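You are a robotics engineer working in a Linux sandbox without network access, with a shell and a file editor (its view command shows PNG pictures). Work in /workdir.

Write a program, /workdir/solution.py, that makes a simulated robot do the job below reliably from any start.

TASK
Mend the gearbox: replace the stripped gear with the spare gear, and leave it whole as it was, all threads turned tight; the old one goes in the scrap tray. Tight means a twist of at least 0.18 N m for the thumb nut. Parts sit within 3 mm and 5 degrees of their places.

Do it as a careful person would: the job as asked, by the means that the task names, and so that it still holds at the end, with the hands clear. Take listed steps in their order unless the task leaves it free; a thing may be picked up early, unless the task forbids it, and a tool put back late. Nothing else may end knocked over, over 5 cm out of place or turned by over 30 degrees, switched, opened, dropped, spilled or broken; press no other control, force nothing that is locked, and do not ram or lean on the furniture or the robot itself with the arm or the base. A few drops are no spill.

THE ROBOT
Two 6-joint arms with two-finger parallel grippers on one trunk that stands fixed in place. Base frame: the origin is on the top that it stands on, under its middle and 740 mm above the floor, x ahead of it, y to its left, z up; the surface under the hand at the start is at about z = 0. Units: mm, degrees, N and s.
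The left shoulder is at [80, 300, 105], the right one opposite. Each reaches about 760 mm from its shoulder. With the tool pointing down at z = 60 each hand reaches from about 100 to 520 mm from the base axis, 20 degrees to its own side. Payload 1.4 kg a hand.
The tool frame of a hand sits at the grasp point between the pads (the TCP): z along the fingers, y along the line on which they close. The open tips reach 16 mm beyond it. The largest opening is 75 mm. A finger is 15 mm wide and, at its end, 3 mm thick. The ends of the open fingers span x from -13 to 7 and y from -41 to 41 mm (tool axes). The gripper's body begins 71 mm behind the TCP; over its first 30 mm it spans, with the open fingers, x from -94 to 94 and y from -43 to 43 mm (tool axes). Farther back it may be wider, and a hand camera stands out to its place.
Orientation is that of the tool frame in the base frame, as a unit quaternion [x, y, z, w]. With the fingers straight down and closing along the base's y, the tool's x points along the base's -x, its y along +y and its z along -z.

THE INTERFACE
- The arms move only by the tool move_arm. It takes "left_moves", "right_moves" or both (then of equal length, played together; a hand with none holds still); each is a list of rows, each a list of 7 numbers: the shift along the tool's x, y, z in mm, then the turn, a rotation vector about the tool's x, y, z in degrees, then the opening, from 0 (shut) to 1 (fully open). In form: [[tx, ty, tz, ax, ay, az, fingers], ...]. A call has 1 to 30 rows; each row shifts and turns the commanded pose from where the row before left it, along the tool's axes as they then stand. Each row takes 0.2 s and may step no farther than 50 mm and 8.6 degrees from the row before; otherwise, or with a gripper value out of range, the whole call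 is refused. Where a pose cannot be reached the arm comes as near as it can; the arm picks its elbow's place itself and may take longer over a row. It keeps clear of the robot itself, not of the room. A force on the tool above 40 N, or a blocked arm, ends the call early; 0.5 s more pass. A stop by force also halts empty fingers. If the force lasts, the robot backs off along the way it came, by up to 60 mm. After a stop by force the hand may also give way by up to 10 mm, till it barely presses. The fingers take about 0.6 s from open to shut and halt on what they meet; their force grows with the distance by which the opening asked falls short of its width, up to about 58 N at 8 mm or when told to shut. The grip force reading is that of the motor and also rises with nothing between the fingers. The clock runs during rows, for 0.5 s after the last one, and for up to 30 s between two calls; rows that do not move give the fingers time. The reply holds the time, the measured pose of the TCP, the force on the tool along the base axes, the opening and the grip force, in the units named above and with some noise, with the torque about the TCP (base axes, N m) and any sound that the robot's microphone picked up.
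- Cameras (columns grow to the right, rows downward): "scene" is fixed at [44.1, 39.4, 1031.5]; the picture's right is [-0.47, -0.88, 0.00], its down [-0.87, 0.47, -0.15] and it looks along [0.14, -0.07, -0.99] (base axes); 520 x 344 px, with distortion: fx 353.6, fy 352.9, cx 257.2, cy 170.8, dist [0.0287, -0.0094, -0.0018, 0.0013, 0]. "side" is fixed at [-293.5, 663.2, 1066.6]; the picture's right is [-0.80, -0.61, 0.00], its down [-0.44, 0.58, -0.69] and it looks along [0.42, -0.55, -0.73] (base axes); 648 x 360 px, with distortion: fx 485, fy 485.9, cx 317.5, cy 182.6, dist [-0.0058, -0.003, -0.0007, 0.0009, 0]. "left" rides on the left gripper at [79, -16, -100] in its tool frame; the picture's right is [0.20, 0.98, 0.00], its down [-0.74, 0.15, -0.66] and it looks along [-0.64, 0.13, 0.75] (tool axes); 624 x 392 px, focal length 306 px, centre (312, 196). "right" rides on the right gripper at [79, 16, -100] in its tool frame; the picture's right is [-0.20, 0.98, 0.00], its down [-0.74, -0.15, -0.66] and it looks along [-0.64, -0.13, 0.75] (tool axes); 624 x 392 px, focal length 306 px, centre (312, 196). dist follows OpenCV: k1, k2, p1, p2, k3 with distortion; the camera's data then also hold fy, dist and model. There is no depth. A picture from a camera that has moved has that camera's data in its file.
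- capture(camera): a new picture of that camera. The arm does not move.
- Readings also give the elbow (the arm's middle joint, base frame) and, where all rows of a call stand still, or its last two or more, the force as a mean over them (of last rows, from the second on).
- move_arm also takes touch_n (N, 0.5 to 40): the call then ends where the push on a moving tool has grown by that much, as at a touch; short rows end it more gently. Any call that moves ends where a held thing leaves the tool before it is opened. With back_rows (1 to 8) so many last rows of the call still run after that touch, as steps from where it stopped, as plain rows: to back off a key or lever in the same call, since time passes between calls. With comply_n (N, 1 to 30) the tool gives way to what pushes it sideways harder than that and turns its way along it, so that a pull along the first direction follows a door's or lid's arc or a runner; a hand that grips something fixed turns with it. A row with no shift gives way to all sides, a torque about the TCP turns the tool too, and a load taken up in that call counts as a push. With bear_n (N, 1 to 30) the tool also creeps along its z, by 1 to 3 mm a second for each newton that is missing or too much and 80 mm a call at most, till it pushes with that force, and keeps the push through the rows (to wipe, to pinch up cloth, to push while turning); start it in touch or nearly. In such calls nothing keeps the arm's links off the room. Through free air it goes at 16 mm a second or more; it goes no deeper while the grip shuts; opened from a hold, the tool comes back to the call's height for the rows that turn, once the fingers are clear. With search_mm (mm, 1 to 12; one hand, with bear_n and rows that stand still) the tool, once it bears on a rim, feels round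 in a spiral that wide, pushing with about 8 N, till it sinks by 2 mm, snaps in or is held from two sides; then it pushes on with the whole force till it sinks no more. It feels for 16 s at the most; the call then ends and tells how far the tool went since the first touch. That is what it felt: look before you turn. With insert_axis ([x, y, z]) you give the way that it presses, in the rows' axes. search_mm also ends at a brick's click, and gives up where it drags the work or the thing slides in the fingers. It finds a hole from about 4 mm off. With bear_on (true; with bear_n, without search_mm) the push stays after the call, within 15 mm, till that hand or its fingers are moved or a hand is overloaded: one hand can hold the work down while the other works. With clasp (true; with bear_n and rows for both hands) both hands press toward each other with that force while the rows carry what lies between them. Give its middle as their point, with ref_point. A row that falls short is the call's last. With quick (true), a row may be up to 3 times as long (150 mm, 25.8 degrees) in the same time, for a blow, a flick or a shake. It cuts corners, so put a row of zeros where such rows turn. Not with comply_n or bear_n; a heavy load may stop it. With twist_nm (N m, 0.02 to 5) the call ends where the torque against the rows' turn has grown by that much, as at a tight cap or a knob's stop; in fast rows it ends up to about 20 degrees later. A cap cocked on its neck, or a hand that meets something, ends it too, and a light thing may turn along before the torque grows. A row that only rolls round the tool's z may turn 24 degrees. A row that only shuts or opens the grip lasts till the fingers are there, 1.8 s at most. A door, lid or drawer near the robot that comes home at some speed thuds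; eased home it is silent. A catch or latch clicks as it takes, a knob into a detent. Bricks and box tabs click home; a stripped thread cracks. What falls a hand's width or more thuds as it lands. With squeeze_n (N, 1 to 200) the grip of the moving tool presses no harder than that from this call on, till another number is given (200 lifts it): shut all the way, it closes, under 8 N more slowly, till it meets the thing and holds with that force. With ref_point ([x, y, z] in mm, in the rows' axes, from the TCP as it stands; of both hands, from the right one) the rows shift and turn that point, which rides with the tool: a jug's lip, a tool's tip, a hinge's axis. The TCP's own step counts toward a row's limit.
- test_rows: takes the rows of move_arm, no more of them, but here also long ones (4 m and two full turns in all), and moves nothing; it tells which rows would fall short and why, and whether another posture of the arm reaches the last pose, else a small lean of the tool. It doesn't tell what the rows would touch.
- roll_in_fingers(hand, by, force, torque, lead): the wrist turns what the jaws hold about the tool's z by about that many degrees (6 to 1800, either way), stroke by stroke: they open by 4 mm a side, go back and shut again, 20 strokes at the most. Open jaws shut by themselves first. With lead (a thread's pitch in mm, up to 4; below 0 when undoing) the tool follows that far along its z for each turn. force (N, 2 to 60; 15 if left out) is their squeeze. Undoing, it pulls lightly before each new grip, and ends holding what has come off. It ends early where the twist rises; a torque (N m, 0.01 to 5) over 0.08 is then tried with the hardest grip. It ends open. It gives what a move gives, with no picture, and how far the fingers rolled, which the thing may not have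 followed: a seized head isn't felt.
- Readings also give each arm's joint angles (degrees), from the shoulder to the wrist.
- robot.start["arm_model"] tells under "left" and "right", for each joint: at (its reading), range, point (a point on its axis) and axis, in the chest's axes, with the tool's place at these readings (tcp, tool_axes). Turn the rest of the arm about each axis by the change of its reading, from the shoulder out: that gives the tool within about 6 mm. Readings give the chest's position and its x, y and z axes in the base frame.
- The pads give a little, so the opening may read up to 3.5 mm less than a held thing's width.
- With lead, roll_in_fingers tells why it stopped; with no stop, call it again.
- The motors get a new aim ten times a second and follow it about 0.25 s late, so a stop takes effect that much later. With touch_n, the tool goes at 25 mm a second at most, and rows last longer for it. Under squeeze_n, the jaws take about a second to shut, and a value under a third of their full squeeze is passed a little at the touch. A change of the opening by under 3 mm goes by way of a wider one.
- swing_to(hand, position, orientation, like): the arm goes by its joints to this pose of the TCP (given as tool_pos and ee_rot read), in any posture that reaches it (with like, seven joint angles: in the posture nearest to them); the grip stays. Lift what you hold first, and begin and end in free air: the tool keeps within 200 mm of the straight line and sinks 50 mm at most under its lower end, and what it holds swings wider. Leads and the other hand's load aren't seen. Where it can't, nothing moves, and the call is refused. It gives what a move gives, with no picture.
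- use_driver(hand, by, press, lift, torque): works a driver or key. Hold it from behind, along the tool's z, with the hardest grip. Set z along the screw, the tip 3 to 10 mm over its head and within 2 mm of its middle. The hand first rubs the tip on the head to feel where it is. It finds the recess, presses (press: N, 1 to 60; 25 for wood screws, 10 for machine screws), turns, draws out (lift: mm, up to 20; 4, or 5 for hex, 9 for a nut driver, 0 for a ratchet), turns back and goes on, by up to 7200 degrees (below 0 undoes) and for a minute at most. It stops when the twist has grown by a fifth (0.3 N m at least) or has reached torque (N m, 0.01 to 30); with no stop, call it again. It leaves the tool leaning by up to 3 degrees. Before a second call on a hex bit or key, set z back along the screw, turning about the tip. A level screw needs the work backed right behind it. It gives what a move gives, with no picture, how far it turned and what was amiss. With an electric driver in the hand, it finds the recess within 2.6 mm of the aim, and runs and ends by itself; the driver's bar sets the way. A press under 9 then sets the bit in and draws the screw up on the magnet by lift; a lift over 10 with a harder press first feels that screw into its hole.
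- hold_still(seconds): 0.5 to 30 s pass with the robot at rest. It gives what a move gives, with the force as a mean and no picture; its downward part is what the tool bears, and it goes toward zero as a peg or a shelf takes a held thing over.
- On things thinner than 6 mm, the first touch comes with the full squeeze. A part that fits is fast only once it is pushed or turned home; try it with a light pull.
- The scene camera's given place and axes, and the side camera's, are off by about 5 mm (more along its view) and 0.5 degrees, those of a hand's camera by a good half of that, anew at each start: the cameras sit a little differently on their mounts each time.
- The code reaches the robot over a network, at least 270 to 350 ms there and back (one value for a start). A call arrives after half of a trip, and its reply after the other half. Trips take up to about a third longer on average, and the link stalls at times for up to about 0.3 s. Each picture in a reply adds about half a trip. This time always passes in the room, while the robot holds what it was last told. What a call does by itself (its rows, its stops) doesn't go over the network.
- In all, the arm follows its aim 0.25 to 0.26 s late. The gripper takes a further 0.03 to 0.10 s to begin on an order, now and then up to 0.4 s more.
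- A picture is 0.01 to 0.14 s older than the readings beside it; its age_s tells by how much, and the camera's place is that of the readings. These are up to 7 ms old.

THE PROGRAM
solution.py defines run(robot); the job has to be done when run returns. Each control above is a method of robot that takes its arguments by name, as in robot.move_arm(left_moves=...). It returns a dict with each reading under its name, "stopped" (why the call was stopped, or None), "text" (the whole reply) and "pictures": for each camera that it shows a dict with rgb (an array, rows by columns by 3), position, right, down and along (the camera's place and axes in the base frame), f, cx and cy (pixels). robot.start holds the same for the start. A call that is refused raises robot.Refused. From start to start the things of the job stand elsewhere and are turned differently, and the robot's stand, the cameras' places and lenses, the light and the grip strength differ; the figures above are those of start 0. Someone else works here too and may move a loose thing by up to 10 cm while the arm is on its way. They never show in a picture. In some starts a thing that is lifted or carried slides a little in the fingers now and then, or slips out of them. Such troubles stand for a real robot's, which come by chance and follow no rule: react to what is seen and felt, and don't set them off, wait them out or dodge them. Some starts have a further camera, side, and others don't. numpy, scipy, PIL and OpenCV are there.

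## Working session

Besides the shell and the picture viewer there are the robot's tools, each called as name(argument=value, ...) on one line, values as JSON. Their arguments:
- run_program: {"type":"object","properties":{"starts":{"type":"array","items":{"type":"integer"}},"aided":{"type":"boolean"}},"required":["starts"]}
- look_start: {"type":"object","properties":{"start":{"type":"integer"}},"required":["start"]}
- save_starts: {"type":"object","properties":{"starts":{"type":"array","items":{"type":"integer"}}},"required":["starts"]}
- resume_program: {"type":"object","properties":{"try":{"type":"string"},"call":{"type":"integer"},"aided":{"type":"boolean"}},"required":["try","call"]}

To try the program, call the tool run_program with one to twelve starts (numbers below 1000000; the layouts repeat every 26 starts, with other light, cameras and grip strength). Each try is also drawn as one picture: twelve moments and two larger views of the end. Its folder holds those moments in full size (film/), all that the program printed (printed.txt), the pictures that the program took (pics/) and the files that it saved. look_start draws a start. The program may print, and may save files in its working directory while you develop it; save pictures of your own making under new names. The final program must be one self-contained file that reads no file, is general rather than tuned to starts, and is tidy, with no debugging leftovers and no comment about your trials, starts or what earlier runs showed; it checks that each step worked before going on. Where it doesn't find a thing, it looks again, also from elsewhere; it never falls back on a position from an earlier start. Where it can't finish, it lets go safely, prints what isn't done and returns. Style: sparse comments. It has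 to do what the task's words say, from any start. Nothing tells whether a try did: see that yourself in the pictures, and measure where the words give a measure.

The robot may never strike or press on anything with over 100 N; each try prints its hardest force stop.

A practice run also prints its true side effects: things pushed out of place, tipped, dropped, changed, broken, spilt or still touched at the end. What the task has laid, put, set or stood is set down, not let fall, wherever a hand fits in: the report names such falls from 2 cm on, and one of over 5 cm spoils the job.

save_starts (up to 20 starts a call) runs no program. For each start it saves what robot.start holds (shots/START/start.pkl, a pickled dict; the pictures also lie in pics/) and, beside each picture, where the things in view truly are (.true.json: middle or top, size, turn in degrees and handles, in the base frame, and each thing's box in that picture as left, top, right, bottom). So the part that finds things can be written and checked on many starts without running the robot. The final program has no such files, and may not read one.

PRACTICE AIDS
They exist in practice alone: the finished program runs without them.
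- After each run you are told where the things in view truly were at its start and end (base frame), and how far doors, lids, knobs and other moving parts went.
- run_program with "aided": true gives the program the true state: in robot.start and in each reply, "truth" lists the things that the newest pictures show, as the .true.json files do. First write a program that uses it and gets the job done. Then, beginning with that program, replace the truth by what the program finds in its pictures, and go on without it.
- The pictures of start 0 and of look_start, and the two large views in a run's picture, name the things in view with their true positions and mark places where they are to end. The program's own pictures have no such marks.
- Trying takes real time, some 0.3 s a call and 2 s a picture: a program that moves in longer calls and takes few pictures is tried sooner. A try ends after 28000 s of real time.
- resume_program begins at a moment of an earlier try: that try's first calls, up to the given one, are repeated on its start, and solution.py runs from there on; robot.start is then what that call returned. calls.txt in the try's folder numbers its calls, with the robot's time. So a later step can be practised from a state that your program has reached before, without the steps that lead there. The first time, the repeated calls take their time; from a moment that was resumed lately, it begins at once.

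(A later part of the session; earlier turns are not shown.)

View /workdir/runs/066_start507/film.png

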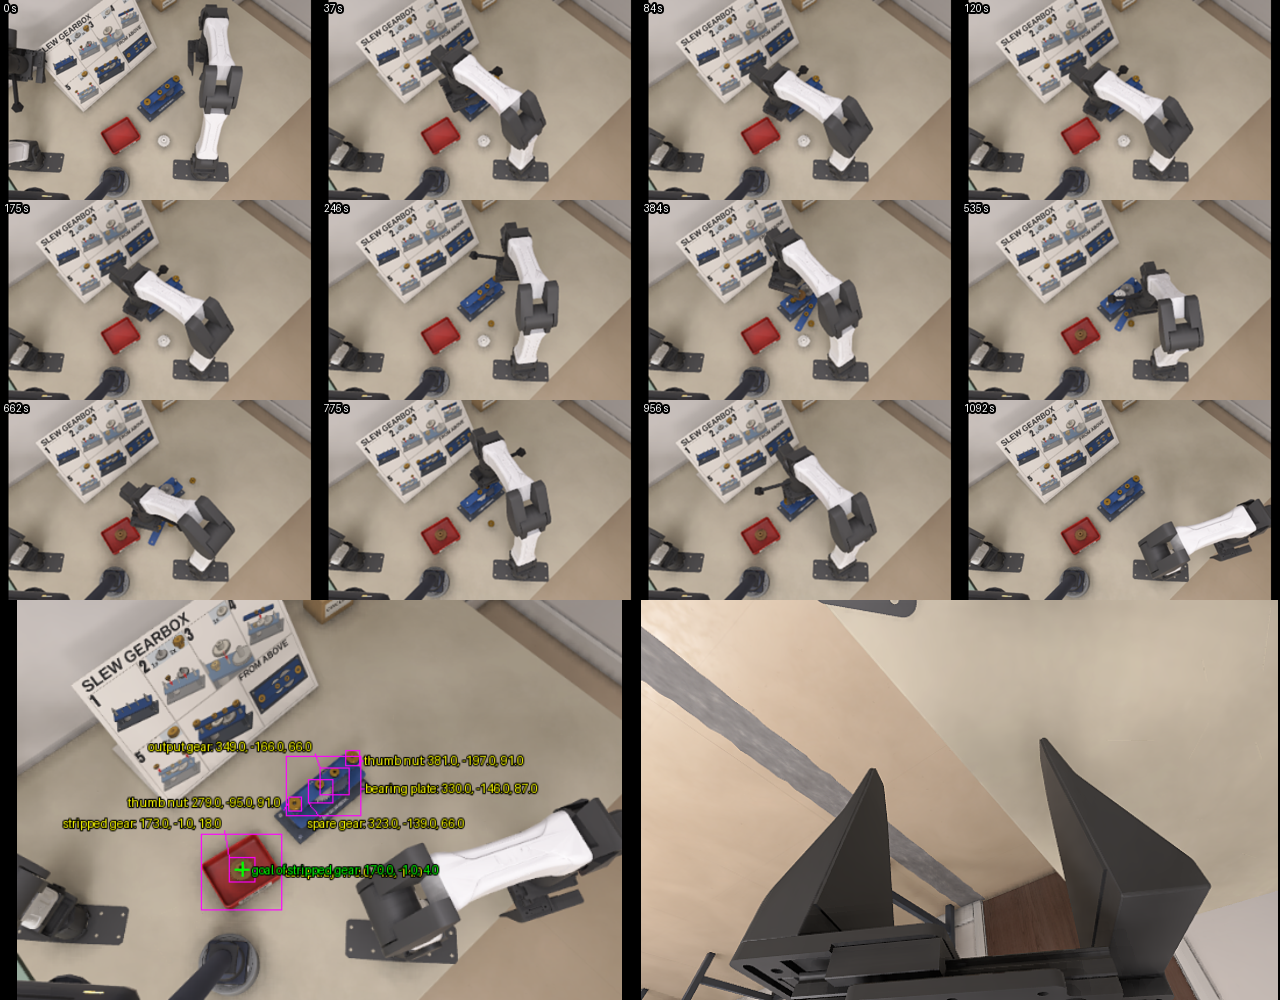

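```bash
cd /workdir && grep -c swing_to runs/066_*/calls.txt; sed -n 163,620p solution.py
```

```text
runs/066_start500/calls.txt:0
runs/066_start501/calls.txt:0
runs/066_start502/calls.txt:0
runs/066_start503/calls.txt:0
runs/066_start504/calls.txt:0
runs/066_start505/calls.txt:0
runs/066_start506/calls.txt:0
runs/066_start507/calls.txt:0
runs/066_start508/calls.txt:0
runs/066_start509/calls.txt:0
runs/066_start510/calls.txt:0
runs/066_start511/calls.txt:0


# ---------------------------------------------------------------- models of the things

TABLE, BLUE, DARK, BRASS, RED, WHITE, HOLE, OTHER = range(8)
BLUENESS = np.array([-.15, 1, .25, -1, -1, 0, np.nan, np.nan])


class Solid:
    """An upright cylinder of radius a or, with b, a slab of half sides a and b with round corners."""

    def __init__(self, stuff, z0, z1, x, a, b=None, corner=None, hole=0, edges=True, y=0.):
        self.round = b is None
        b, corner = (a, a) if self.round else (b, corner)
        self.stuff, self.z0, self.z1, self.hole, self.edges = stuff, z0, z1, hole, edges
        self.centre, self.radius, self.halves = np.array([x, y]), corner, (a, b)
        flat = np.array([a - corner, b - corner])
        sides = circle(24)
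        self.normals = np.vstack([np.c_[sides, np.zeros(24)], [[0, 0, 1], [0, 0, -1]]])
        self.offsets = np.r_[sides @ self.centre + np.abs(sides) @ flat + corner, z1, -z0]
        count = 4 * max(4, int(corner))
        outward = [circle(count, 180 / count)[:count if corner > 1 else 0]]
        rim = [np.sign(outward[0]) * flat + corner * outward[0]]
        for axis, half, length in ((np.array([0, 1]), b, flat[0]), (np.array([1, 0]), a, flat[1])):
            along = np.linspace(-length, length, int(length / 1.5) + 2)[1:-1, None] * axis[::-1]
            for sign in (1, -1):
                rim.append(along + sign * half * axis)
                outward.append(np.tile(sign * axis, (len(along), 1)))
        self.rim, self.outward = np.vstack(rim) + self.centre, np.vstack(outward)
        self.corners = np.array([[*point, z] for z in (z0, z1) for point in self.rim[::2]])
        self.mouths = [np.c_[self.centre + hole * circle(10), np.full(10, z)] for z in (z0, z1)]

    def lines(self, eye):
        """Points on the edges as seen from the eye, and the edges' directions there."""
        def level(points, outward, z):
            return np.c_[points, np.full(len(points), z), -outward[:, 1], outward[:, 0], np.zeros(len(points))]
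        rows = [level(self.rim, self.outward, z) for z in (self.z1, self.z0)]
        if self.round:
            towards = eye[:2] - self.centre
            spread = np.degrees(np.arccos(min(1, self.radius / norm(towards))))
            for angle in (bearing(towards) + spread, bearing(towards) - spread):
                x, y = self.centre + self.radius * circle(1, angle)[0]
                rows.append([[x, y, z, 0, 0, 1] for z in np.linspace(self.z0, self.z1, 8)[1:-1]])
        if self.hole:
            rows.append(level(self.centre + self.hole * circle(12), circle(12), self.z1))
        return np.vstack(rows)

    def grasps(self):
        """Frames midway between opposite faces, y across them, and the widths there."""
        middle, (a, b) = pose([*self.centre, (self.z0 + self.z1) / 2]), self.halves
        if self.round:
            frames = [middle, pose([*self.centre, self.z1 - .5])][:1 + (self.stuff == BRASS)]
            return [(T @ spin(angle), 2 * a) for T in frames for angle in range(0, 360, 15)]
        across = [middle @ spin(angle) @ pose([x * a, 0, 0]) for x in (-.84, -.5, .5, .84) for angle in (0, 180)]
        flat = [T @ pose([0, b / 2, 0], rot([angle, 0, 0])) for T in across for angle in (-90, 90)]
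        return [(T, 2 * b) for T in across] + [(T, self.z1 - self.z0) for T in flat]

    def contains(self, points):
        return (points @ self.normals.T < self.offsets).all(1).any()

    def hit(self, eye, rays):
        rate = rays @ self.normals.T
        t = (self.offsets - self.normals @ eye) / np.where(np.abs(rate) < 1e-9, 1e-9, rate)
        enter, leave = np.where(rate < 0, t, -np.inf).max(1), np.where(rate >= 0, t, np.inf).min(1)
        enter = np.where((enter < leave) & (enter > 0), enter, np.inf)
        stuff = np.full(len(rays), self.stuff)
        if self.hole:
            X = eye + rays * np.minimum(enter, 1e4)[:, None]
            stuff[(norm(X[:, :2] - self.centre, axis=1) < self.hole) & (X[:, 2] > self.z1 - .01)] = HOLE
        return enter, stuff


# Gearbox frame: origin on the table under the plate's middle, x from the pinion to the output gear.
STUDS, GEAR_SHAFT, OUTPUT_SHAFT = (-72, 72), -10.75, 27.05
DECK, PLATE_SEAT, NUT_SEAT, STUD_TOP, SHAFT_TOP, TRAY_RIM = 52, 81.7, 85.5, 94, 87.5, 28


def nut_model(x=0, z=0):
    return [Solid(BRASS, z + 5.5, z + 13.6, x, 12.55, hole=3.4), Solid(OTHER, z, z + 5.5, x, 7, hole=3.4, edges=False)]


def plate_model(x=0, z=0):
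    """The origin is under the bush of the gear that is to be replaced."""
    bushes = [Solid(BRASS, z + 3.8, z + 13, x + u, 8.75, hole=3.2) for u in (0, OUTPUT_SHAFT - GEAR_SHAFT)]
    return [Solid(BLUE, z, z + 3.8, x - GEAR_SHAFT, 83.8, 13.85, 7)] + bushes


def gear_model(x=0, z=0):
    steps = ((9, 17, 23, 0), (0, 9, 11, 3.2), (17, 28, 8.5, 3.2))
    return [Solid(OTHER, z + z0, z + z1, x, radius, hole=hole, edges=False) for z0, z1, radius, hole in steps]


TEETH, ROOT, WHEEL_TOP = 30, 20.63, 17
GEAR_BORE = [Solid(WHITE, WHEEL_TOP, 28, 0, 8.5, hole=3.2), Solid(WHITE, 9, WHEEL_TOP, 0, 26, edges=False)]


def tray_model():
    return [Solid(RED, 0, TRAY_RIM, 0, 60, 50, 10)]


def frame_model():
    solids = [Solid(DARK, 0, 4.5, 0, 96, 40.2, .5), Solid(BLUE, 48.3, DECK, 0, 86.1, 32, 7)]
    bulk = [(DECK, 60, OUTPUT_SHAFT, 28.5), (DECK, 80, OUTPUT_SHAFT, 8), (DECK, 69, -44, 12)]
    bulk += [(DECK, SHAFT_TOP, x, 3) for x in (GEAR_SHAFT, OUTPUT_SHAFT)]
    for x in STUDS:
        bulk += [(DECK, PLATE_SEAT, x, 6), (PLATE_SEAT, STUD_TOP, x, 3)]
        solids.append(Solid(DARK, 5, 47, x, 7, 18, .5, edges=False))
    bolts = [Solid(OTHER, 4.5, 8.5, x, 5, edges=False, y=y) for x in (-86.5, 86.5) for y in (-31, 31)]
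    return solids + bolts + [Solid(OTHER, *shape, edges=False) for shape in bulk]


# In the tool frame, y counted from the pad: the fingers' hulls, and their outlines as the hand camera sees them.
FINGER_HULLS = [
    np.array([[8, 0, 13.5], [8, 2.3, 13.5], [3, -1.2, 14.5], [-6, -1.5, 11], [-6, 2, 11], [8, 6.8, -13], [8, 0, -13],
              [-25, 0, -13], [-25, 7, -13]]),
    np.array([[8, 6.8, -13], [8, 0, -13], [-25, 0, -13], [-25, 7, -13], [8, 23.5, -52], [8, 25, -60], [8, 3, -60],
              [-70, 1, -62], [-70, 20, -62]])]
FINGER_OUTLINES = np.array([
    [[-40.1, .72, -28.93], [-8.81, -1.06, 7.97], [3.35, -.92, 13.78], [7.67, .09, 13.02], [7.79, 1.74, 12.76],
     [7.65, 6.52, -13.54], [7.86, 18.37, -42.18]],
    [[-40.1, .83, -28.92], [-4.46, -1.14, 10.92], [3.39, -.42, 13.61], [7.47, .11, 12.86], [7.94, 1.86, 12.83],
     [7.83, 6.6, -13.41], [7.98, 18.47, -42.15]]])
PAD = np.array([.5, 0, 7])


@lru_cache
def hand_points(width):
    """Points on the fingers, the gripper's body and the wrist, in the tool frame."""
    hulls = [(hull + [0, width / 2, 0]) * [1, k, 1] for hull in FINGER_HULLS for k in (1, -1)]
    fingers = np.vstack([np.linspace(a, b, 5) for hull in hulls for a, b in combinations(hull, 2)])
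    body = np.mgrid[-94:94:16j, -43:43:8j, -71:-101:2j].reshape(3, -1).T
    wrist = np.mgrid[-40:40:5j, -40:40:5j, -130:-220:4j].reshape(3, -1).T
    return np.vstack([np.unique(np.round(fingers), axis=0), body, wrist])


# ---------------------------------------------------------------- pictures

def sample(image, pixels):
    count = pixels.size // 2
    grid = np.resize(pixels.astype(np.float32), (count // 512 + 1, 512, 2))
    values = cv2.remap(image, grid, None, cv2.INTER_LINEAR, borderMode=cv2.BORDER_REPLICATE)
    return values.reshape(grid.size // 2, -1)[:count].reshape(pixels.shape[:-1] + image.shape[2:])


def given_pose(picture):
    axes = np.c_[picture['right'], picture['down'], picture['along']]
    return pose(picture['position'], Rotation.from_matrix(axes).as_matrix())


GRID_STEP = 2
GRID = np.moveaxis(np.mgrid[-100:700:GRID_STEP, -700:700:GRID_STEP], 0, -1)
LEVELS = np.arange(0, 121, 3)

# Tests on log(blue / red), log(green / red) and log(brightness), each less the table's.
COLOURS = dict(
    any=lambda b, g, light: True,
    bare=lambda b, g, light: (np.abs(b) < .045) & (np.abs(g) < .028) & (light > -.7),
    white=lambda b, g, light: (b > .055) & (b < .22) & (np.abs(g - .03) < .06) & (light > -.6),
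    shaded_white=lambda b, g, light: (b > .04) & (b < .22) & (np.abs(g - .03) < .06) & (light > -.7),
    blue=lambda b, g, light: b > .35,
    blue_and_brass=lambda b, g, light: (b > .35) | (b < -.25) & (g > .7 * b),
    red=lambda b, g, light: (g < -.4) & (g < .7 * b),
    brass=lambda b, g, light: (b < -.25) & (g > .36 * b),
    brown=lambda b, g, light: (b < -.25) & (g < .3 * b) & (g > .7 * b))
ALIKE = dict(white=[OTHER, DARK], blue=[BLUE, DARK], brass=[BRASS, OTHER], brown=[BRASS, OTHER])


def cells(points):
    index = np.round((np.asarray(points)[..., :2] - GRID[0, 0]) / GRID_STEP).astype(int)
    return tuple(np.moveaxis(np.clip(index, 0, np.array(GRID.shape[:2]) - 1), -1, 0))


def disc(diameter):
    return cv2.getStructuringElement(cv2.MORPH_ELLIPSE, (int(diameter / GRID_STEP) | 1,) * 2)


def depths(plan):
    """How far each marked cell is from the nearest unmarked one."""
    return cv2.distanceTransform(np.uint8(plan), cv2.DIST_L2, 5) * GRID_STEP


def contours(plan):
    return cv2.findContours(plan, cv2.RETR_EXTERNAL, cv2.CHAIN_APPROX_SIMPLE)[0]


class Match:
    """A fitted model: its parameters, their information matrix, and the share of its edge points found."""

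    def __init__(self, x, information=None, share=0., count=0):
        self.x, self.information, self.share, self.count, self.enough = x, information, share, count, .6

    def __bool__(self):
        return bool(self.share > self.enough and self.count >= 15)


class View:
    """A picture and its camera's pose. A scene is a list of solids with their poses in the camera's frame."""

    def __init__(self, picture, place=None, table=None):
        self.place = given_pose(picture) if place is None else place
        self.focal = np.array([picture['f'], picture.get('fy', picture['f'])])
        self.middle = np.array([picture['cx'], picture['cy']]) - .5
        self.lens = picture.get('dist')
        self.rgb = picture['rgb'].astype(np.float32)
        r, g, b = cv2.split(cv2.GaussianBlur(self.rgb, (0, 0), .7))
        self.cues = np.dstack([np.clip((b - r) / (r + g + b + 20) / .3, -1, 1), np.log(r + g + b + 30)])
        r, g, b = np.log([r + 8, g + 8, b + 8])
        self.tint, self.table = np.dstack([b - r, g - r, (r + g + b) / 3]), table
        self.size, self.mask = np.array(r.shape[::-1]), np.ones(r.shape, np.uint8)
        self.mask[3:-3, 3:-3] = 0

    def pixels(self, T, X):
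        Y = apply(T, X)
        p = Y[..., :2] / np.maximum(Y[..., 2:], 1)
        if self.lens is not None:
            k1, k2, p1, p2, k3 = self.lens
            r2 = np.minimum((p ** 2).sum(-1, keepdims=True), 1.5)
            p = p * (1 + r2 * (k1 + r2 * (k2 + r2 * k3)) + 2 * (p @ [[p2], [p1]])) + r2 * [p2, p1]
        return p * self.focal + self.middle

    def hidden(self, pixels):
        column, row = np.moveaxis(np.clip(np.round(pixels), 0, self.size - 1).astype(int), -1, 0)
        return self.mask[row, column] > 0

    def hide_hand(self, mount, width):
        half, sign = width / 2, np.sign(mount[1, 3])
        hulls = [(hull + [0, half, 0]) * [1, k, 1] for hull in FINGER_HULLS for k in (1, -1)]
        for ys, zs in (((-half - 25, 38 - half), (-59, -80)), ((-45, half + 22), (-67, -85))):
            hulls.append([[x, sign * y, z] for x in (7, -60) for y in ys for z in zs])
        hand = np.zeros_like(self.mask)
        for hull in hulls:
            cv2.fillConvexPoly(hand, cv2.convexHull(np.round(self.pixels(inv(mount), hull)).astype(np.int32)), 1)
        hand[int(.93 * len(hand)):] = 1
        self.mask |= cv2.dilate(hand, np.ones((3, 3), np.uint8))

    def tints(self, points, z):
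        """The tints of these points at this height, and whether they are in sight."""
        X = np.concatenate([points, np.full(points.shape[:-1] + (1,), z)], -1)
        p = self.pixels(inv(self.place), X)
        return sample(self.tint, p), ~self.hidden(p) & ((X - self.place[:3, 3]) @ self.place[:3, 2] > 20)

    def table_tint(self):
        """The commonest tint in front of the robot."""
        tints, seen = self.tints(np.mgrid[100:340:12, -330:330:12].reshape(2, -1).T, 0)
        tints = tints[seen]
        votes = (np.abs(tints[:, None] - tints) < [.03, .02, .5]).all(2)
        return np.median(tints[votes[votes.sum(1).argmax()]], 0)

    def plan(self, colour, z):
        """Where on the GRID this colour is seen, were everything at this height."""
        tints, seen = self.tints(GRID, z)
        return (COLOURS[colour](*np.moveaxis(tints - self.table, -1, 0)) & seen).astype(np.uint8)

    def patches(self, colour, z, length, width, tolerance=.25):
        """Poses of the patches of about this size that show this colour and have bare table round them."""
        own, bare, found = self.plan(colour, z), self.plan('bare', z), []
        other = self.plan('any', z) - bare
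        for plan, crack, neck in [(own, width / 4, 6), *product((own, other), [0], (6, .7 * width))]:
            joined = cv2.morphologyEx(plan, cv2.MORPH_CLOSE, disc(crack))
            cv2.drawContours(joined, contours(joined), -1, 1, cv2.FILLED)
            for contour in contours(cv2.morphologyEx(joined, cv2.MORPH_OPEN, disc(neck))):
                points = GRID[contour[:, 0, 1], contour[:, 0, 0]].astype(np.float32)
                centre, (a, b), angle = cv2.minAreaRect(points)
                a, b, angle = (a, b, angle) if a > b else (b, a, angle + 90)
                misfit = np.abs(np.log(np.array([a + GRID_STEP, b + GRID_STEP]) / [length, width])).max()
                new = all(norm(T[:2, 3] - centre) > width / 2 for T in found)
                if new and misfit < tolerance and cv2.contourArea(points) > .55 * a * b:
                    T, ring = pose([*centre, 0]) @ spin(angle), np.c_[circle(40) * [a, b], np.zeros(40)]
                    around = cells(apply(T, ring * (.6 + 12 / np.array([a, b, 1]))))
                    within = cells(apply(T, np.vstack([ring * share for share in (.15, .3, .42)])))
                    if bare[around].mean() > .3 and own[within].mean() > .15:
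                        found.append(T)
        return found

    def paint(self, canvas, T, points, value=1, corner=(0, 0)):
        """Fill the points' hull on a canvas that begins at this pixel."""
        if apply(T, points)[:, 2].min() > 5:
            p = np.clip(self.pixels(T, points) - corner, -2000, 2000)
            cv2.fillConvexPoly(canvas, cv2.convexHull(np.int32(16 * p)), value, shift=4)

    def clear_of(self, plan):
        """For each pixel, whether its ray gets down to the table without passing low over these cells of the GRID."""
        pixels = np.moveaxis(np.indices(self.mask.shape)[::-1], 0, -1)
        rays = np.dstack([(pixels - self.middle) / self.focal, np.ones(self.mask.shape)]) @ self.place[:3, :3].T
        rays /= np.minimum(rays[..., 2:], -.01)
        return ~np.any([plan[cells(self.place[:3, 3] + rays * (z - self.place[2, 3]))] for z in (0, 40, 90)], 0)

    def evidence(self, colour, scene, allowed=True):
        """For each pixel, from 1 to -1: how much it speaks for something of this colour that is not in the scene."""
        b, g, light = np.moveaxis(self.tint - self.table, -1, 0)
        table = np.float32((np.abs(b + .03) < .08) & (np.abs(g) < .05) & (light > -.8) & (self.mask == 0))
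        b, light = (x - cv2.blur(x * table, (141, 141)) / (cv2.blur(table, (141, 141)) + .02) for x in (b, light))
        own = cv2.medianBlur(np.uint8(COLOURS['shaded_white' if colour == 'white' else colour](b, g, light)), 3) > 0
        known, alike = np.zeros_like(self.mask), np.zeros_like(self.mask)
        for solids, T in scene:
            for solid in solids:
                self.paint(known, T, solid.corners)
                if solid.stuff in ALIKE[colour]:
                    self.paint(alike, T, solid.corners)
        alike = cv2.dilate(alike, np.ones((5, 5), np.uint8))
        return np.float32(np.where(own, (1 - .95 * alike) * (known | allowed), .6 * known - 1) * (1 - self.mask))

    def darkness(self):
        light = self.cues[..., 1]
        return np.clip((cv2.GaussianBlur(light, (0, 0), 8) - light - .1) / .15, -1, 1) * (1 - self.mask)

    def weigh(self, layers, solids, T):
        """The evidence for the solids at T, in square mm. There is a layer of it for each solid, and one for holes."""
        p, eye = self.pixels(T, np.vstack([solid.corners for solid in solids])), inv(T)[2, 3]
        (x0, y0), (x1, y1) = np.clip([p.min(0), p.max(0) + 2], 0, self.size - [[1], [0]]).astype(int)
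        labels = np.zeros((max(y1 - y0, 1), max(x1 - x0, 1)), np.uint8)
        for label, solid in sorted(enumerate(solids, 1), key=lambda pair: -abs(pair[1].z0 + pair[1].z1 - 2 * eye)):
            self.paint(labels, T, solid.corners, label, (x0, y0))
            if solid.hole and not solid.z0 < eye < solid.z1:
                self.paint(labels, T, solid.mouths[int(eye > solid.z0)], len(layers), (x0, y0))
        window = np.s_[y0:y0 + labels.shape[0], x0:x0 + labels.shape[1]]
        total = sum(layer[window][labels == label].sum() for label, layer in enumerate(layers, 1))
        return total * (apply(T, solids[0].corners)[:, 2].mean() / self.focal[0]) ** 2

    def rings(self, T, radii, z):
        """The brightness along circles round the z axis of T."""
        X = np.array([np.c_[radius * circle(84), np.full(84, z)] for radius in radii])
        return sample(self.cues[..., 1], self.pixels(inv(self.place) @ T, X))

    def cast(self, scene, pixels):
        """Depth and stuff at these pixels."""
        rays = np.c_[(pixels - self.middle) / self.focal, np.ones(len(pixels))]
        depth, stuff = np.full(len(rays), np.inf), np.full(len(rays), TABLE)
        for solids, T in scene:
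            eye, turned = inv(T)[:3, 3], rays @ T[:3, :3]
            for solid in solids:
                distance, found = solid.hit(eye, turned)
                nearer = distance < depth
                depth[nearer], stuff[nearer] = distance[nearer], found[nearer]
        return depth, stuff

    def across(self, T, lines):
        """Pixels of edge points, and the directions across the edges."""
        p = self.pixels(T, lines[:, :3])
        along = self.pixels(T, lines[:, :3] + .1 * lines[:, 3:]) - p
        return p, along[:, ::-1] * [1, -1] / (norm(along, axis=1)[:, None] + 1e-12)

    def outline(self, solids, T, others):
        """The model's edge points that are in sight, and the step in blueness or brightness due at each."""
        lines = np.vstack([solid.lines(inv(T)[:3, 3]) for solid in solids if solid.edges])
        (p, n), z = self.across(T, lines), apply(T, lines[:, :3])[:, 2]
        keep = (z > 20) & ~(self.hidden(p) | self.hidden(p + 2 * n) | self.hidden(p - 2 * n))
        lines, p, n, z = lines[keep], p[keep], n[keep], z[keep]
        depth, stuff = self.cast([(solids, T), *others], np.vstack([p + k * n for k in (0, -.6, .6, -2.5, 2.5)]))
        _, before, after, well_before, well_after = stuff.reshape(5, -1)
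        change = np.nan_to_num(BLUENESS[after] - BLUENESS[before])
        step = np.c_[np.sign(change) * (np.abs(change) >= .7), np.zeros(len(p))]
        for dark, light in ((DARK, TABLE), (HOLE, BRASS), (HOLE, WHITE), (DARK, WHITE)):
            step[:, 1] += 1. * ((before == dark) & (after == light)) - ((after == dark) & (before == light))
        keep = (depth[:len(p)] > z - 1.5) & (before == well_before) & (after == well_after) & step.any(1)
        return lines[keep], step[keep]

    def edges(self, p, n, step, reach):
        """The picture's edges nearest to these pixels, and how clear they are."""
        t = np.arange(-reach, reach + .01, .5)
        P, half = p[:, None] + t[:, None] * n[:, None], 1.25 * n[:, None]
        rise = ((sample(self.cues, P + half) - sample(self.cues, P - half)) * step[:, None]).sum(2) * ~self.hidden(P)
        best = (rise * (1 - .35 * (t / reach) ** 2)).argmax(1)
        clear = np.clip((rise[np.arange(len(p)), best] - .08) / .2, 0, 1)
        p, t = p + t[best][:, None] * n, np.arange(-3, 3.01, .25)
        colours = sample(self.rgb, p[:, None] + t[:, None] * n[:, None])
        profile = (colours * (colours[:, -7:].mean(1) - colours[:, :7].mean(1))[:, None]).sum(2)
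        slope = (profile[:, 4:] - profile[:, :-4])[:, 3:-3]
        weight = np.clip(slope - .5 * slope.max(1)[:, None], 0, None)
        return p + (weight @ t[5:-5] / (weight.sum(1) + 1e-6))[:, None] * n, clear

    def roots(self, T, others, reach):
        """Like edges, for a gear's root circle: where the pattern of the teeth begins."""
        outward = circle(TEETH)
        lines = np.c_[ROOT * outward, np.full(TEETH, WHEEL_TOP), outward[:, ::-1] * [-1, 1], np.zeros(TEETH)]
        radii = ROOT + np.arange(-reach / 2 - 1.5, reach / 2 + 1.51, .125)
        around = circle(8 * TEETH)[(8 * np.arange(TEETH)[:, None] + np.arange(-7, 8)) % (8 * TEETH)]
        X = radii[:, None, None] * around[:, None]
        P = self.pixels(T, np.concatenate([X, np.full(X.shape[:-1] + (1,), WHEEL_TOP)], -1))
        colours = sample(self.rgb, P)
        wave = np.exp(1j * np.pi / 4 * np.arange(-7, 8)) * (8 - np.abs(np.arange(-7, 8))) / 32
        brightness = norm(colours.mean((1, 2)), axis=1) + 20
        strength = norm(np.einsum('krac,a->krc', colours, wave), axis=2) / brightness[:, None]
        rise = strength[:, 12:] - strength[:, :-12] - .5 * strength[:, :-12]
        best = rise.argmax(1)[:, None] + np.arange(13)
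        slope = np.clip(np.diff(np.take_along_axis(strength, best, 1)), 0, None) ** 2 + 1e-12
        radius = (slope * (radii[best[:, 1:]] - .0625)).sum(1) / slope.sum(1)
        found = self.pixels(T, np.c_[radius[:, None] * outward, lines[:, 2]])
        depth = self.cast([([Solid(OTHER, WHEEL_TOP, 28, 0, 8.5)], T), *others], self.pixels(T, lines[:, :3]))[0]
        covered = self.hidden(P[:, len(radii) // 2 - 8::8, 2:-2][:, :4]).any((1, 2))
        keep = (depth > apply(T, lines[:, :3])[:, 2]) & ~covered
        return lines[keep], found[keep], np.clip((rise.max(1) - .01) / .03, 0, 1)[keep]

    def trace(self, lines, step, T, reach):
        return (lines, *self.edges(*self.across(T, lines), step, reach))

    def snap(self, trace, place, x, sigma, stages):
        """Change the pose place(x) till the model's edge points lie where trace(pose, reach) finds them."""
        for reach, scale in stages:
            lines, found, clear = trace(place(x), reach)
            if len(lines) < 10:
                return Match(x)
            n = self.across(place(x), lines)[1]

            def residual(y):
                return ((self.pixels(place(y), lines[:, :3]) - found) * n).sum(1)
            x, information = refine(residual, x, sigma, clear, scale)
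        good = (np.abs(residual(x)) < 1) & (clear > .3)
        return Match(x, information, good.mean(), good.sum())

    def fit_gear(self, place, sigma, reach, others=(), tries=(np.zeros(6),)):
        def trace(T, span):
            bore = self.trace(*self.outline(GEAR_BORE, T, others), T, min(span, 4))
            return [np.concatenate(both) for both in zip(bore, self.roots(T, others, span))]
        stages = ((reach, reach / 2), (7, 3), (5, 2), (3, 1.2), (2, .8), (2, .7))
        return max((self.snap(trace, place, x, np.array(sigma, float), stages) for x in tries), key=lambda m: m.count)

    def fit(self, solids, place, sigma, reach, others=(), tries=(np.zeros(6),)):
        """Fit the model at place(x); it may lie up to reach pixels from where one of the tries puts it."""
        sigma = np.array(sigma, float)
        lines, step = self.outline(solids, place(tries[0]), others)
        if len(lines) < 10:
            return Match(tries[0])
        lines, step = lines[::len(lines) // 200 + 1], step[::len(lines) // 200 + 1]
        cues, span = cv2.GaussianBlur(self.cues, (0, 0), 1.5), 2 * np.arange(-(reach // 2), reach // 2 + 1)
        shifts, results = np.stack(np.meshgrid(span, span), -1).reshape(-1, 1, 2), []
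        for x in tries:
            p, n = self.across(place(x), lines)
            rise = ((sample(cues, p + shifts + 2.5 * n) - sample(cues, p + shifts - 2.5 * n)) * step).sum(2)
            score = (np.clip(rise, -.3, .6) * ~self.hidden(p + shifts)).mean(1)
            results.append((score.max(), x, p + shifts[score.argmax()]))
        _, x, found = max(results, key=lambda result: result[0])
        x, _ = refine(lambda y: (self.pixels(place(y), lines[:, :3]) - found).ravel(), x, sigma, .01)
        stages = ((7, 4), (5, 2.5), (3, 1.5), (2, .8), (2, .7))
        return self.snap(lambda T, span: self.trace(*self.outline(solids, T, others), T, span), place, x, sigma, stages)

    def fit_mount(self, mount, width):
        """The hand camera's true place on the gripper, from the fingers' outlines."""
        lines, sign = [], np.sign(mount[1, 3])
        for corners, k in zip(FINGER_OUTLINES, (sign, -sign)):
            corners = (corners + [0, width / 2, 0]) * [1, k, 1]
            for a, b, count in zip(corners, corners[1:], (24, 3, 0, 2, 12, 14)):
                lines += [[*(a + (b - a) * (.08 + .84 * (i + .5) / count)), *(k * (b - a) / norm(b - a))]
                          for i in range(count)]
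        lines = np.array(lines)
        shifts = np.mgrid[-6:6.1:.75, -6:6.1:.75, -14:14.1:1.5].reshape(3, -1).T
        p, n = self.pixels(pose(), apply(inv(mount), lines[:, :3]) - shifts[:, None]), self.across(inv(mount), lines)[1]
        light = cv2.GaussianBlur(self.cues[..., 1], (0, 0), 1.5)
        score = np.clip(sample(light, p + 2 * n) - sample(light, p - 2 * n), -.2, .4).mean(1)
        step = np.tile([0, 1.], (len(lines), 1))
        return self.snap(lambda T, span: self.trace(lines, step, T, span), lambda x: inv(mount @ delta(x)),
                         np.r_[shifts[score.argmax()], 0, 0, 0], np.array([3, 3, 6, .15, .15, .15]),
                         ((5, 2), (3, 1), (2, .5)))


# ---------------------------------------------------------------- one arm

TRAVEL_HEIGHT, REST_RADIUS, TRUNK_RADIUS, SWING_RADIUS = 145, 130, 145, 370
```

run_program(starts=[512,513,514,515,516,517,518,519,520,521,522,523])

```text
start 512: the program ran to its end; ended at 869 s after 516 calls; force stops 0; side effects: none; picture: runs/067_start512/film.png
truly, at the start (base frame, mm): motor pinion middle [380.0, 196.0, 61.0], turned -135.0 degrees; output gear middle [329.0, 146.0, 66.0], turned -135.0 degrees; spare gear middle [245.0, 4.0, 14.0], turned 32.0 degrees; bearing plate middle [349.0, 165.0, 87.0], turned -135.0 degrees; thumb nut middle [400.0, 216.0, 92.0], turned -135.0 degrees; thumb nut middle [298.0, 114.0, 92.0], turned -135.0 degrees; stripped gear middle [356.0, 172.0, 66.0], turned -135.0 degrees; scrap top [449.0, 378.0, 4.0], turned -98.0 degrees; scrap tray middle [449.0, 378.0, 14.0], turned -98.0 degrees; box of circlips middle [362.0, -345.0, 37.0], turned -137.0 degrees; gearbox leaflet middle [513.0, -3.0, 133.0], turned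 -137.0 degrees; box of motor brushes middle [273.0, -446.0, 37.0], turned -132.0 degrees
truly, at the end (base frame, mm): motor pinion middle [380.0, 196.0, 61.0], turned -139.0 degrees; output gear middle [329.0, 146.0, 66.0], turned -135.0 degrees; spare gear middle [356.0, 172.0, 66.0], turned 118.0 degrees; bearing plate middle [349.0, 165.0, 87.0], turned -135.0 degrees; thumb nut middle [400.0, 216.0, 91.0], turned 107.0 degrees; thumb nut middle [298.0, 114.0, 91.0], turned 85.0 degrees; stripped gear middle [451.0, 380.0, 18.0], turned -81.0 degrees; scrap top [449.0, 378.0, 4.0], turned -98.0 degrees; box of motor brushes middle [273.0, -446.0, 37.0], turned -132.0 degrees; box of circlips middle [362.0, -345.0, 37.0], turned -137.0 degrees; scrap tray middle [449.0, 378.0, 14.0], turned -98.0 degrees

start 513: the program ran to its end; ended at 889 s after 510 calls; force stops 0; side effects: none; picture: runs/067_start513/film.png
truly, at the start (base frame, mm): motor pinion middle [330.0, -193.0, 61.0], turned -90.0 degrees; output gear middle [330.0, -264.0, 66.0], turned -90.0 degrees; spare gear middle [414.0, -256.0, 14.0], turned -7.0 degrees; bearing plate middle [330.0, -237.0, 87.0], turned -90.0 degrees; thumb nut middle [330.0, -165.0, 92.0], turned -90.0 degrees; thumb nut middle [330.0, -309.0, 92.0], turned -90.0 degrees; stripped gear middle [330.0, -226.0, 66.0], turned -90.0 degrees; scrap top [177.0, -84.0, 4.0], turned -94.0 degrees; gearbox leaflet middle [562.0, -233.0, 133.0], turned -90.0 degrees; scrap tray middle [177.0, -84.0, 14.0], turned -94.0 degrees; tool block middle [440.0, 640.0, 35.0], turned -90.0 degrees; box of circlips middle [700.0, -588.0, 37.0], turned -92.0 degrees
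truly, at the end (base frame, mm): output gear middle [330.0, -264.0, 66.0], turned -90.0 degrees; spare gear middle [330.0, -226.0, 66.0], turned -92.0 degrees; bearing plate middle [330.0, -237.0, 87.0], turned -90.0 degrees; thumb nut middle [330.0, -165.0, 91.0], turned 137.0 degrees; thumb nut middle [330.0, -309.0, 91.0], turned 156.0 degrees; stripped gear middle [177.0, -85.0, 18.0], turned -28.0 degrees; scrap top [177.0, -84.0, 4.0], turned -94.0 degrees; scrap tray middle [177.0, -84.0, 14.0], turned -94.0 degrees; tool block middle [440.0, 640.0, 35.0], turned -90.0 degrees

start 514: the program ran to its end; ended at 923 s after 517 calls; force stops 0; side effects: none; picture: runs/067_start514/film.png
truly, at the start (base frame, mm): motor pinion middle [330.0, -43.0, 61.0], turned -90.0 degrees; output gear middle [330.0, -114.0, 66.0], turned -90.0 degrees; spare gear middle [291.0, -277.0, 14.0], turned 115.0 degrees; bearing plate middle [330.0, -87.0, 87.0], turned -90.0 degrees; thumb nut middle [330.0, -15.0, 92.0], turned -90.0 degrees; thumb nut middle [330.0, -159.0, 92.0], turned -90.0 degrees; stripped gear middle [330.0, -76.0, 66.0], turned -90.0 degrees; scrap top [333.0, 186.0, 4.0], turned -102.0 degrees; scrap tray middle [333.0, 186.0, 14.0], turned -102.0 degrees; gearbox leaflet middle [568.0, 38.0, 133.0], turned -95.0 degrees; box of circlips middle [700.0, -438.0, 37.0], turned -92.0 degrees; box of motor brushes middle [708.0, -573.0, 37.0], turned -87.0 degrees
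truly, at the end (base frame, mm): output gear middle [330.0, -114.0, 66.0], turned -91.0 degrees; spare gear middle [330.0, -76.0, 66.0], turned 122.0 degrees; bearing plate middle [330.0, -87.0, 87.0], turned -90.0 degrees; thumb nut middle [330.0, -15.0, 91.0], turned 100.0 degrees; thumb nut middle [330.0, -159.0, 91.0], turned 94.0 degrees; stripped gear middle [339.0, 195.0, 18.0], turned -30.0 degrees; scrap top [333.0, 186.0, 4.0], turned -102.0 degrees; scrap tray middle [333.0, 186.0, 14.0], turned -102.0 degrees

start 515: the program ran to its end; ended at 943 s after 520 calls; force stops 0; side effects: none; picture: runs/067_start515/film.png
truly, at the start (base frame, mm): motor pinion middle [380.0, 196.0, 61.0], turned -135.0 degrees; output gear middle [329.0, 146.0, 66.0], turned -135.0 degrees; spare gear middle [311.0, -20.0, 14.0], turned 19.0 degrees; bearing plate middle [349.0, 165.0, 87.0], turned -135.0 degrees; thumb nut middle [400.0, 216.0, 92.0], turned -135.0 degrees; thumb nut middle [298.0, 114.0, 92.0], turned -135.0 degrees; stripped gear middle [356.0, 172.0, 66.0], turned -135.0 degrees; scrap top [477.0, 365.0, 4.0], turned 50.0 degrees; scrap tray middle [477.0, 365.0, 14.0], turned 50.0 degrees; box of circlips middle [362.0, -345.0, 37.0], turned -137.0 degrees; box of motor brushes middle [273.0, -446.0, 37.0], turned -132.0 degrees; gearbox leaflet middle [600.0, 17.0, 133.0], turned -144.0 degrees
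truly, at the end (base frame, mm): motor pinion middle [380.0, 196.0, 61.0], turned -141.0 degrees; output gear middle [329.0, 146.0, 66.0], turned -135.0 degrees; spare gear middle [356.0, 172.0, 66.0], turned 98.0 degrees; bearing plate middle [349.0, 165.0, 87.0], turned -135.0 degrees; thumb nut middle [400.0, 216.0, 91.0], turned 83.0 degrees; thumb nut middle [298.0, 114.0, 91.0], turned 93.0 degrees; stripped gear middle [477.0, 363.0, 18.0], turned -83.0 degrees; scrap top [477.0, 365.0, 4.0], turned 50.0 degrees; box of motor brushes middle [273.0, -446.0, 37.0], turned -132.0 degrees; box of circlips middle [362.0, -345.0, 37.0], turned -137.0 degrees; scrap tray middle [477.0, 365.0, 14.0], turned 50.0 degrees
the spare gear is no longer where it was seen; trying again

start 516: the program ran to its end; ended at 941 s after 524 calls; force stops 0; side effects: none; picture: runs/067_start516/film.png
truly, at the start (base frame, mm): motor pinion middle [380.0, 196.0, 61.0], turned -135.0 degrees; output gear middle [329.0, 146.0, 66.0], turned -135.0 degrees; spare gear middle [40.0, 118.0, 14.0], turned -109.0 degrees; bearing plate middle [349.0, 165.0, 87.0], turned -135.0 degrees; thumb nut middle [400.0, 216.0, 92.0], turned -135.0 degrees; thumb nut middle [298.0, 114.0, 92.0], turned -135.0 degrees; stripped gear middle [356.0, 172.0, 66.0], turned -135.0 degrees; scrap top [484.0, 282.0, 4.0], turned -36.0 degrees; scrap tray middle [484.0, 282.0, 14.0], turned -36.0 degrees; box of circlips middle [362.0, -345.0, 37.0], turned -137.0 degrees; box of motor brushes middle [273.0, -446.0, 37.0], turned -132.0 degrees; gearbox leaflet middle [596.0, 31.0, 133.0], turned -138.0 degrees
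truly, at the end (base frame, mm): motor pinion middle [380.0, 196.0, 61.0], turned -144.0 degrees; output gear middle [329.0, 145.0, 66.0], turned -141.0 degrees; spare gear middle [356.0, 172.0, 66.0], turned -119.0 degrees; bearing plate middle [349.0, 165.0, 87.0], turned -135.0 degrees; thumb nut middle [400.0, 216.0, 91.0], turned 90.0 degrees; thumb nut middle [298.0, 114.0, 91.0], turned 95.0 degrees; stripped gear middle [486.0, 282.0, 18.0], turned -95.0 degrees; scrap top [484.0, 282.0, 4.0], turned -36.0 degrees; box of motor brushes middle [273.0, -446.0, 37.0], turned -132.0 degrees; box of circlips middle [362.0, -345.0, 37.0], turned -137.0 degrees; scrap tray middle [484.0, 282.0, 14.0], turned -36.0 degrees

start 517: the program ran to its end; ended at 939 s after 535 calls; force stops 0; side effects: none; picture: runs/067_start517/film.png
truly, at the start (base frame, mm): motor pinion middle [280.0, -43.0, 61.0], turned -90.0 degrees; output gear middle [280.0, -114.0, 66.0], turned -90.0 degrees; spare gear middle [229.0, -389.0, 14.0], turned -134.0 degrees; bearing plate middle [280.0, -87.0, 87.0], turned -90.0 degrees; thumb nut middle [280.0, -15.0, 92.0], turned -90.0 degrees; thumb nut middle [280.0, -159.0, 92.0], turned -90.0 degrees; stripped gear middle [280.0, -76.0, 66.0], turned -90.0 degrees; scrap top [293.0, 200.0, 4.0], turned -104.0 degrees; scrap tray middle [293.0, 200.0, 14.0], turned -104.0 degrees; box of circlips middle [650.0, -438.0, 37.0], turned -92.0 degrees; gearbox leaflet middle [559.0, 13.0, 133.0], turned -102.0 degrees; box of motor brushes middle [658.0, -573.0, 37.0], turned -87.0 degrees
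truly, at the end (base frame, mm): motor pinion middle [280.0, -43.0, 61.0], turned -88.0 degrees; output gear middle [280.0, -114.0, 66.0], turned -94.0 degrees; spare gear middle [280.0, -76.0, 66.0], turned -53.0 degrees; bearing plate middle [280.0, -87.0, 87.0], turned -90.0 degrees; thumb nut middle [280.0, -15.0, 91.0], turned 112.0 degrees; thumb nut middle [280.0, -159.0, 91.0], turned 77.0 degrees; stripped gear middle [298.0, 208.0, 18.0], turned -26.0 degrees; scrap top [293.0, 201.0, 4.0], turned -104.0 degrees; scrap tray middle [293.0, 201.0, 14.0], turned -104.0 degrees

start 518: the program ran to its end; ended at 903 s after 502 calls; force stops 0; side effects: none; picture: runs/067_start518/film.png
truly, at the start (base frame, mm): output gear middle [280.0, -114.0, 66.0], turned -90.0 degrees; spare gear middle [273.0, -277.0, 14.0], turned 140.0 degrees; bearing plate middle [280.0, -87.0, 87.0], turned -90.0 degrees; thumb nut middle [280.0, -15.0, 92.0], turned -90.0 degrees; thumb nut middle [280.0, -159.0, 92.0], turned -90.0 degrees; stripped gear middle [280.0, -76.0, 66.0], turned -90.0 degrees; scrap top [375.0, 194.0, 4.0], turned -67.0 degrees; scrap tray middle [375.0, 194.0, 14.0], turned -67.0 degrees; gearbox leaflet middle [618.0, -113.0, 133.0], turned -90.0 degrees; box of circlips middle [650.0, -438.0, 37.0], turned -92.0 degrees; box of motor brushes middle [658.0, -573.0, 37.0], turned -87.0 degrees
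truly, at the end (base frame, mm): output gear middle [280.0, -114.0, 66.0], turned -90.0 degrees; spare gear middle [280.0, -76.0, 66.0], turned 138.0 degrees; bearing plate middle [280.0, -87.0, 87.0], turned -90.0 degrees; thumb nut middle [280.0, -15.0, 91.0], turned 128.0 degrees; thumb nut middle [280.0, -159.0, 91.0], turned 109.0 degrees; stripped gear middle [387.0, 208.0, 18.0], turned -41.0 degrees; scrap top [376.0, 196.0, 4.0], turned -67.0 degrees; scrap tray middle [376.0, 196.0, 14.0], turned -67.0 degrees

start 519: the program ran to its end; ended at 890 s after 491 calls; force stops 0; side effects: none; picture: runs/067_start519/film.png
truly, at the start (base frame, mm): motor pinion middle [299.0, -115.0, 61.0], turned -45.0 degrees; output gear middle [349.0, -166.0, 66.0], turned -45.0 degrees; spare gear middle [195.0, -342.0, 14.0], turned -116.0 degrees; bearing plate middle [330.0, -146.0, 87.0], turned -45.0 degrees; thumb nut middle [279.0, -95.0, 92.0], turned -45.0 degrees; thumb nut middle [381.0, -197.0, 92.0], turned -45.0 degrees; stripped gear middle [323.0, -139.0, 66.0], turned -45.0 degrees; scrap top [169.0, -10.0, 4.0], turned -21.0 degrees; gearbox leaflet middle [441.0, 31.0, 133.0], turned -55.0 degrees; scrap tray middle [169.0, -10.0, 14.0], turned -21.0 degrees
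truly, at the end (base frame, mm): motor pinion middle [299.0, -115.0, 61.0], turned -44.0 degrees; output gear middle [349.0, -165.0, 66.0], turned -45.0 degrees; spare gear middle [323.0, -139.0, 66.0], turned -119.0 degrees; bearing plate middle [330.0, -146.0, 87.0], turned -45.0 degrees; thumb nut middle [279.0, -95.0, 91.0], turned -176.0 degrees; thumb nut middle [381.0, -197.0, 91.0], turned -147.0 degrees; stripped gear middle [168.0, -7.0, 18.0], turned -24.0 degrees; scrap top [169.0, -10.0, 4.0], turned -21.0 degrees; cross screwdriver middle [-183.0, 522.0, 101.0], turned -45.0 degrees; tool block middle [-212.0, 552.0, 35.0], turned -45.0 degrees; electric cross screwdriver middle [-243.0, 581.0, 159.0], turned -45.0 degrees; track roller middle [-325.0, 502.0, 12.0], turned -45.0 degrees; scrap tray middle [169.0, -10.0, 14.0], turned -21.0 degrees

start 520: the program ran to its end; ended at 953 s after 526 calls; force stops 0; side effects: none; picture: runs/067_start520/film.png
truly, at the start (base frame, mm): motor pinion middle [280.0, -93.0, 61.0], turned -90.0 degrees; output gear middle [280.0, -164.0, 66.0], turned -90.0 degrees; spare gear middle [268.0, -291.0, 14.0], turned 103.0 degrees; bearing plate middle [280.0, -137.0, 87.0], turned -90.0 degrees; thumb nut middle [280.0, -65.0, 92.0], turned -90.0 degrees; thumb nut middle [280.0, -209.0, 92.0], turned -90.0 degrees; stripped gear middle [280.0, -126.0, 66.0], turned -90.0 degrees; scrap top [145.0, 133.0, 4.0], turned -123.0 degrees; gearbox leaflet middle [520.0, -37.0, 133.0], turned -83.0 degrees; scrap tray middle [145.0, 133.0, 14.0], turned -123.0 degrees; box of circlips middle [650.0, -488.0, 37.0], turned -92.0 degrees; cross screwdriver middle [390.0, 699.0, 101.0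], turned -90.0 degrees; box of motor brushes middle [658.0, -623.0, 37.0], turned -87.0 degrees; tool block middle [390.0, 740.0, 35.0], turned -90.0 degrees
truly, at the end (base frame, mm): motor pinion middle [280.0, -93.0, 61.0], turned -90.0 degrees; output gear middle [280.0, -164.0, 66.0], turned -90.0 degrees; spare gear middle [280.0, -126.0, 66.0], turned 138.0 degrees; bearing plate middle [280.0, -137.0, 87.0], turned -90.0 degrees; thumb nut middle [280.0, -65.0, 91.0], turned 111.0 degrees; thumb nut middle [280.0, -209.0, 91.0], turned 109.0 degrees; stripped gear middle [146.0, 133.0, 18.0], turned -11.0 degrees; scrap top [145.0, 133.0, 4.0], turned -123.0 degrees; scrap tray middle [145.0, 133.0, 14.0], turned -123.0 degrees; cross screwdriver middle [390.0, 699.0, 101.0], turned -90.0 degrees; tool block middle [390.0, 740.0, 35.0], turned -90.0 degrees

start 521: the program ran to its end; ended at 929 s after 554 calls; force stops 0; side effects: none; picture: runs/067_start521/film.png
truly, at the start (base frame, mm): motor pinion middle [299.0, -115.0, 61.0], turned -45.0 degrees; output gear middle [349.0, -166.0, 66.0], turned -45.0 degrees; spare gear middle [352.0, -379.0, 14.0], turned -124.0 degrees; bearing plate middle [330.0, -146.0, 87.0], turned -45.0 degrees; thumb nut middle [279.0, -95.0, 92.0], turned -45.0 degrees; thumb nut middle [381.0, -197.0, 92.0], turned -45.0 degrees; stripped gear middle [323.0, -139.0, 66.0], turned -45.0 degrees; scrap top [161.0, -19.0, 4.0], turned -104.0 degrees; gearbox leaflet middle [485.0, 14.0, 133.0], turned -48.0 degrees; scrap tray middle [161.0, -19.0, 14.0], turned -104.0 degrees
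truly, at the end (base frame, mm): motor pinion middle [299.0, -115.0, 61.0], turned -45.0 degrees; output gear middle [349.0, -166.0, 66.0], turned -45.0 degrees; spare gear middle [323.0, -139.0, 66.0], turned -45.0 degrees; bearing plate middle [330.0, -146.0, 87.0], turned -45.0 degrees; thumb nut middle [279.0, -95.0, 91.0], turned -133.0 degrees; thumb nut middle [381.0, -197.0, 91.0], turned -145.0 degrees; stripped gear middle [161.0, -17.0, 18.0], turned -20.0 degrees; scrap top [161.0, -19.0, 4.0], turned -104.0 degrees; scrap tray middle [161.0, -19.0, 14.0], turned -104.0 degrees

start 522: the program ran to its end; ended at 931 s after 528 calls; force stops 0; side effects: none; picture: runs/067_start522/film.png
truly, at the start (base frame, mm): motor pinion middle [380.0, 196.0, 61.0], turned -135.0 degrees; output gear middle [329.0, 146.0, 66.0], turned -135.0 degrees; spare gear middle [163.0, 73.0, 14.0], turned 96.0 degrees; bearing plate middle [349.0, 165.0, 87.0], turned -135.0 degrees; thumb nut middle [400.0, 216.0, 92.0], turned -135.0 degrees; thumb nut middle [298.0, 114.0, 92.0], turned -135.0 degrees; stripped gear middle [356.0, 172.0, 66.0], turned -135.0 degrees; scrap top [540.0, 256.0, 4.0], turned -117.0 degrees; box of circlips middle [362.0, -345.0, 37.0], turned -137.0 degrees; box of motor brushes middle [273.0, -446.0, 37.0], turned -132.0 degrees; scrap tray middle [540.0, 256.0, 14.0], turned -117.0 degrees; gearbox leaflet middle [552.0, -19.0, 133.0], turned -128.0 degrees
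truly, at the end (base frame, mm): motor pinion middle [380.0, 196.0, 61.0], turned -145.0 degrees; output gear middle [329.0, 145.0, 66.0], turned -135.0 degrees; spare gear middle [356.0, 172.0, 66.0], turned 120.0 degrees; bearing plate middle [349.0, 165.0, 87.0], turned -135.0 degrees; thumb nut middle [400.0, 216.0, 91.0], turned 82.0 degrees; thumb nut middle [298.0, 114.0, 91.0], turned 92.0 degrees; stripped gear middle [545.0, 255.0, 18.0], turned -97.0 degrees; scrap top [540.0, 256.0, 4.0], turned -117.0 degrees; box of motor brushes middle [273.0, -446.0, 37.0], turned -132.0 degrees; box of circlips middle [362.0, -345.0, 37.0], turned -137.0 degrees

start 523: the program ran to its end; ended at 923 s after 522 calls; force stops 0; side effects: none; picture: runs/067_start523/film.png
truly, at the start (base frame, mm): motor pinion middle [380.0, 196.0, 61.0], turned -135.0 degrees; output gear middle [329.0, 146.0, 66.0], turned -135.0 degrees; spare gear middle [257.0, 362.0, 14.0], turned 164.0 degrees; bearing plate middle [349.0, 165.0, 87.0], turned -135.0 degrees; thumb nut middle [400.0, 216.0, 92.0], turned -135.0 degrees; thumb nut middle [298.0, 114.0, 92.0], turned -135.0 degrees; stripped gear middle [356.0, 172.0, 66.0], turned -135.0 degrees; scrap top [487.0, 332.0, 4.0], turned 121.0 degrees; scrap tray middle [487.0, 332.0, 14.0], turned 121.0 degrees; box of circlips middle [362.0, -345.0, 37.0], turned -137.0 degrees; box of motor brushes middle [273.0, -446.0, 37.0], turned -132.0 degrees; gearbox leaflet middle [621.0, 69.0, 133.0], turned -121.0 degrees
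truly, at the end (base frame, mm): motor pinion middle [380.0, 196.0, 61.0], turned -135.0 degrees; output gear middle [329.0, 145.0, 66.0], turned -128.0 degrees; spare gear middle [356.0, 172.0, 66.0], turned 107.0 degrees; bearing plate middle [349.0, 165.0, 87.0], turned -135.0 degrees; thumb nut middle [400.0, 216.0, 91.0], turned 90.0 degrees; thumb nut middle [298.0, 114.0, 91.0], turned 72.0 degrees; stripped gear middle [488.0, 332.0, 18.0], turned -87.0 degrees; scrap top [487.0, 332.0, 4.0], turned 121.0 degrees; box of motor brushes middle [273.0, -446.0, 37.0], turned -132.0 degrees; box of circlips middle [362.0, -345.0, 37.0], turned -137.0 degrees; scrap tray middle [487.0, 332.0, 14.0], turned 121.0 degrees
```

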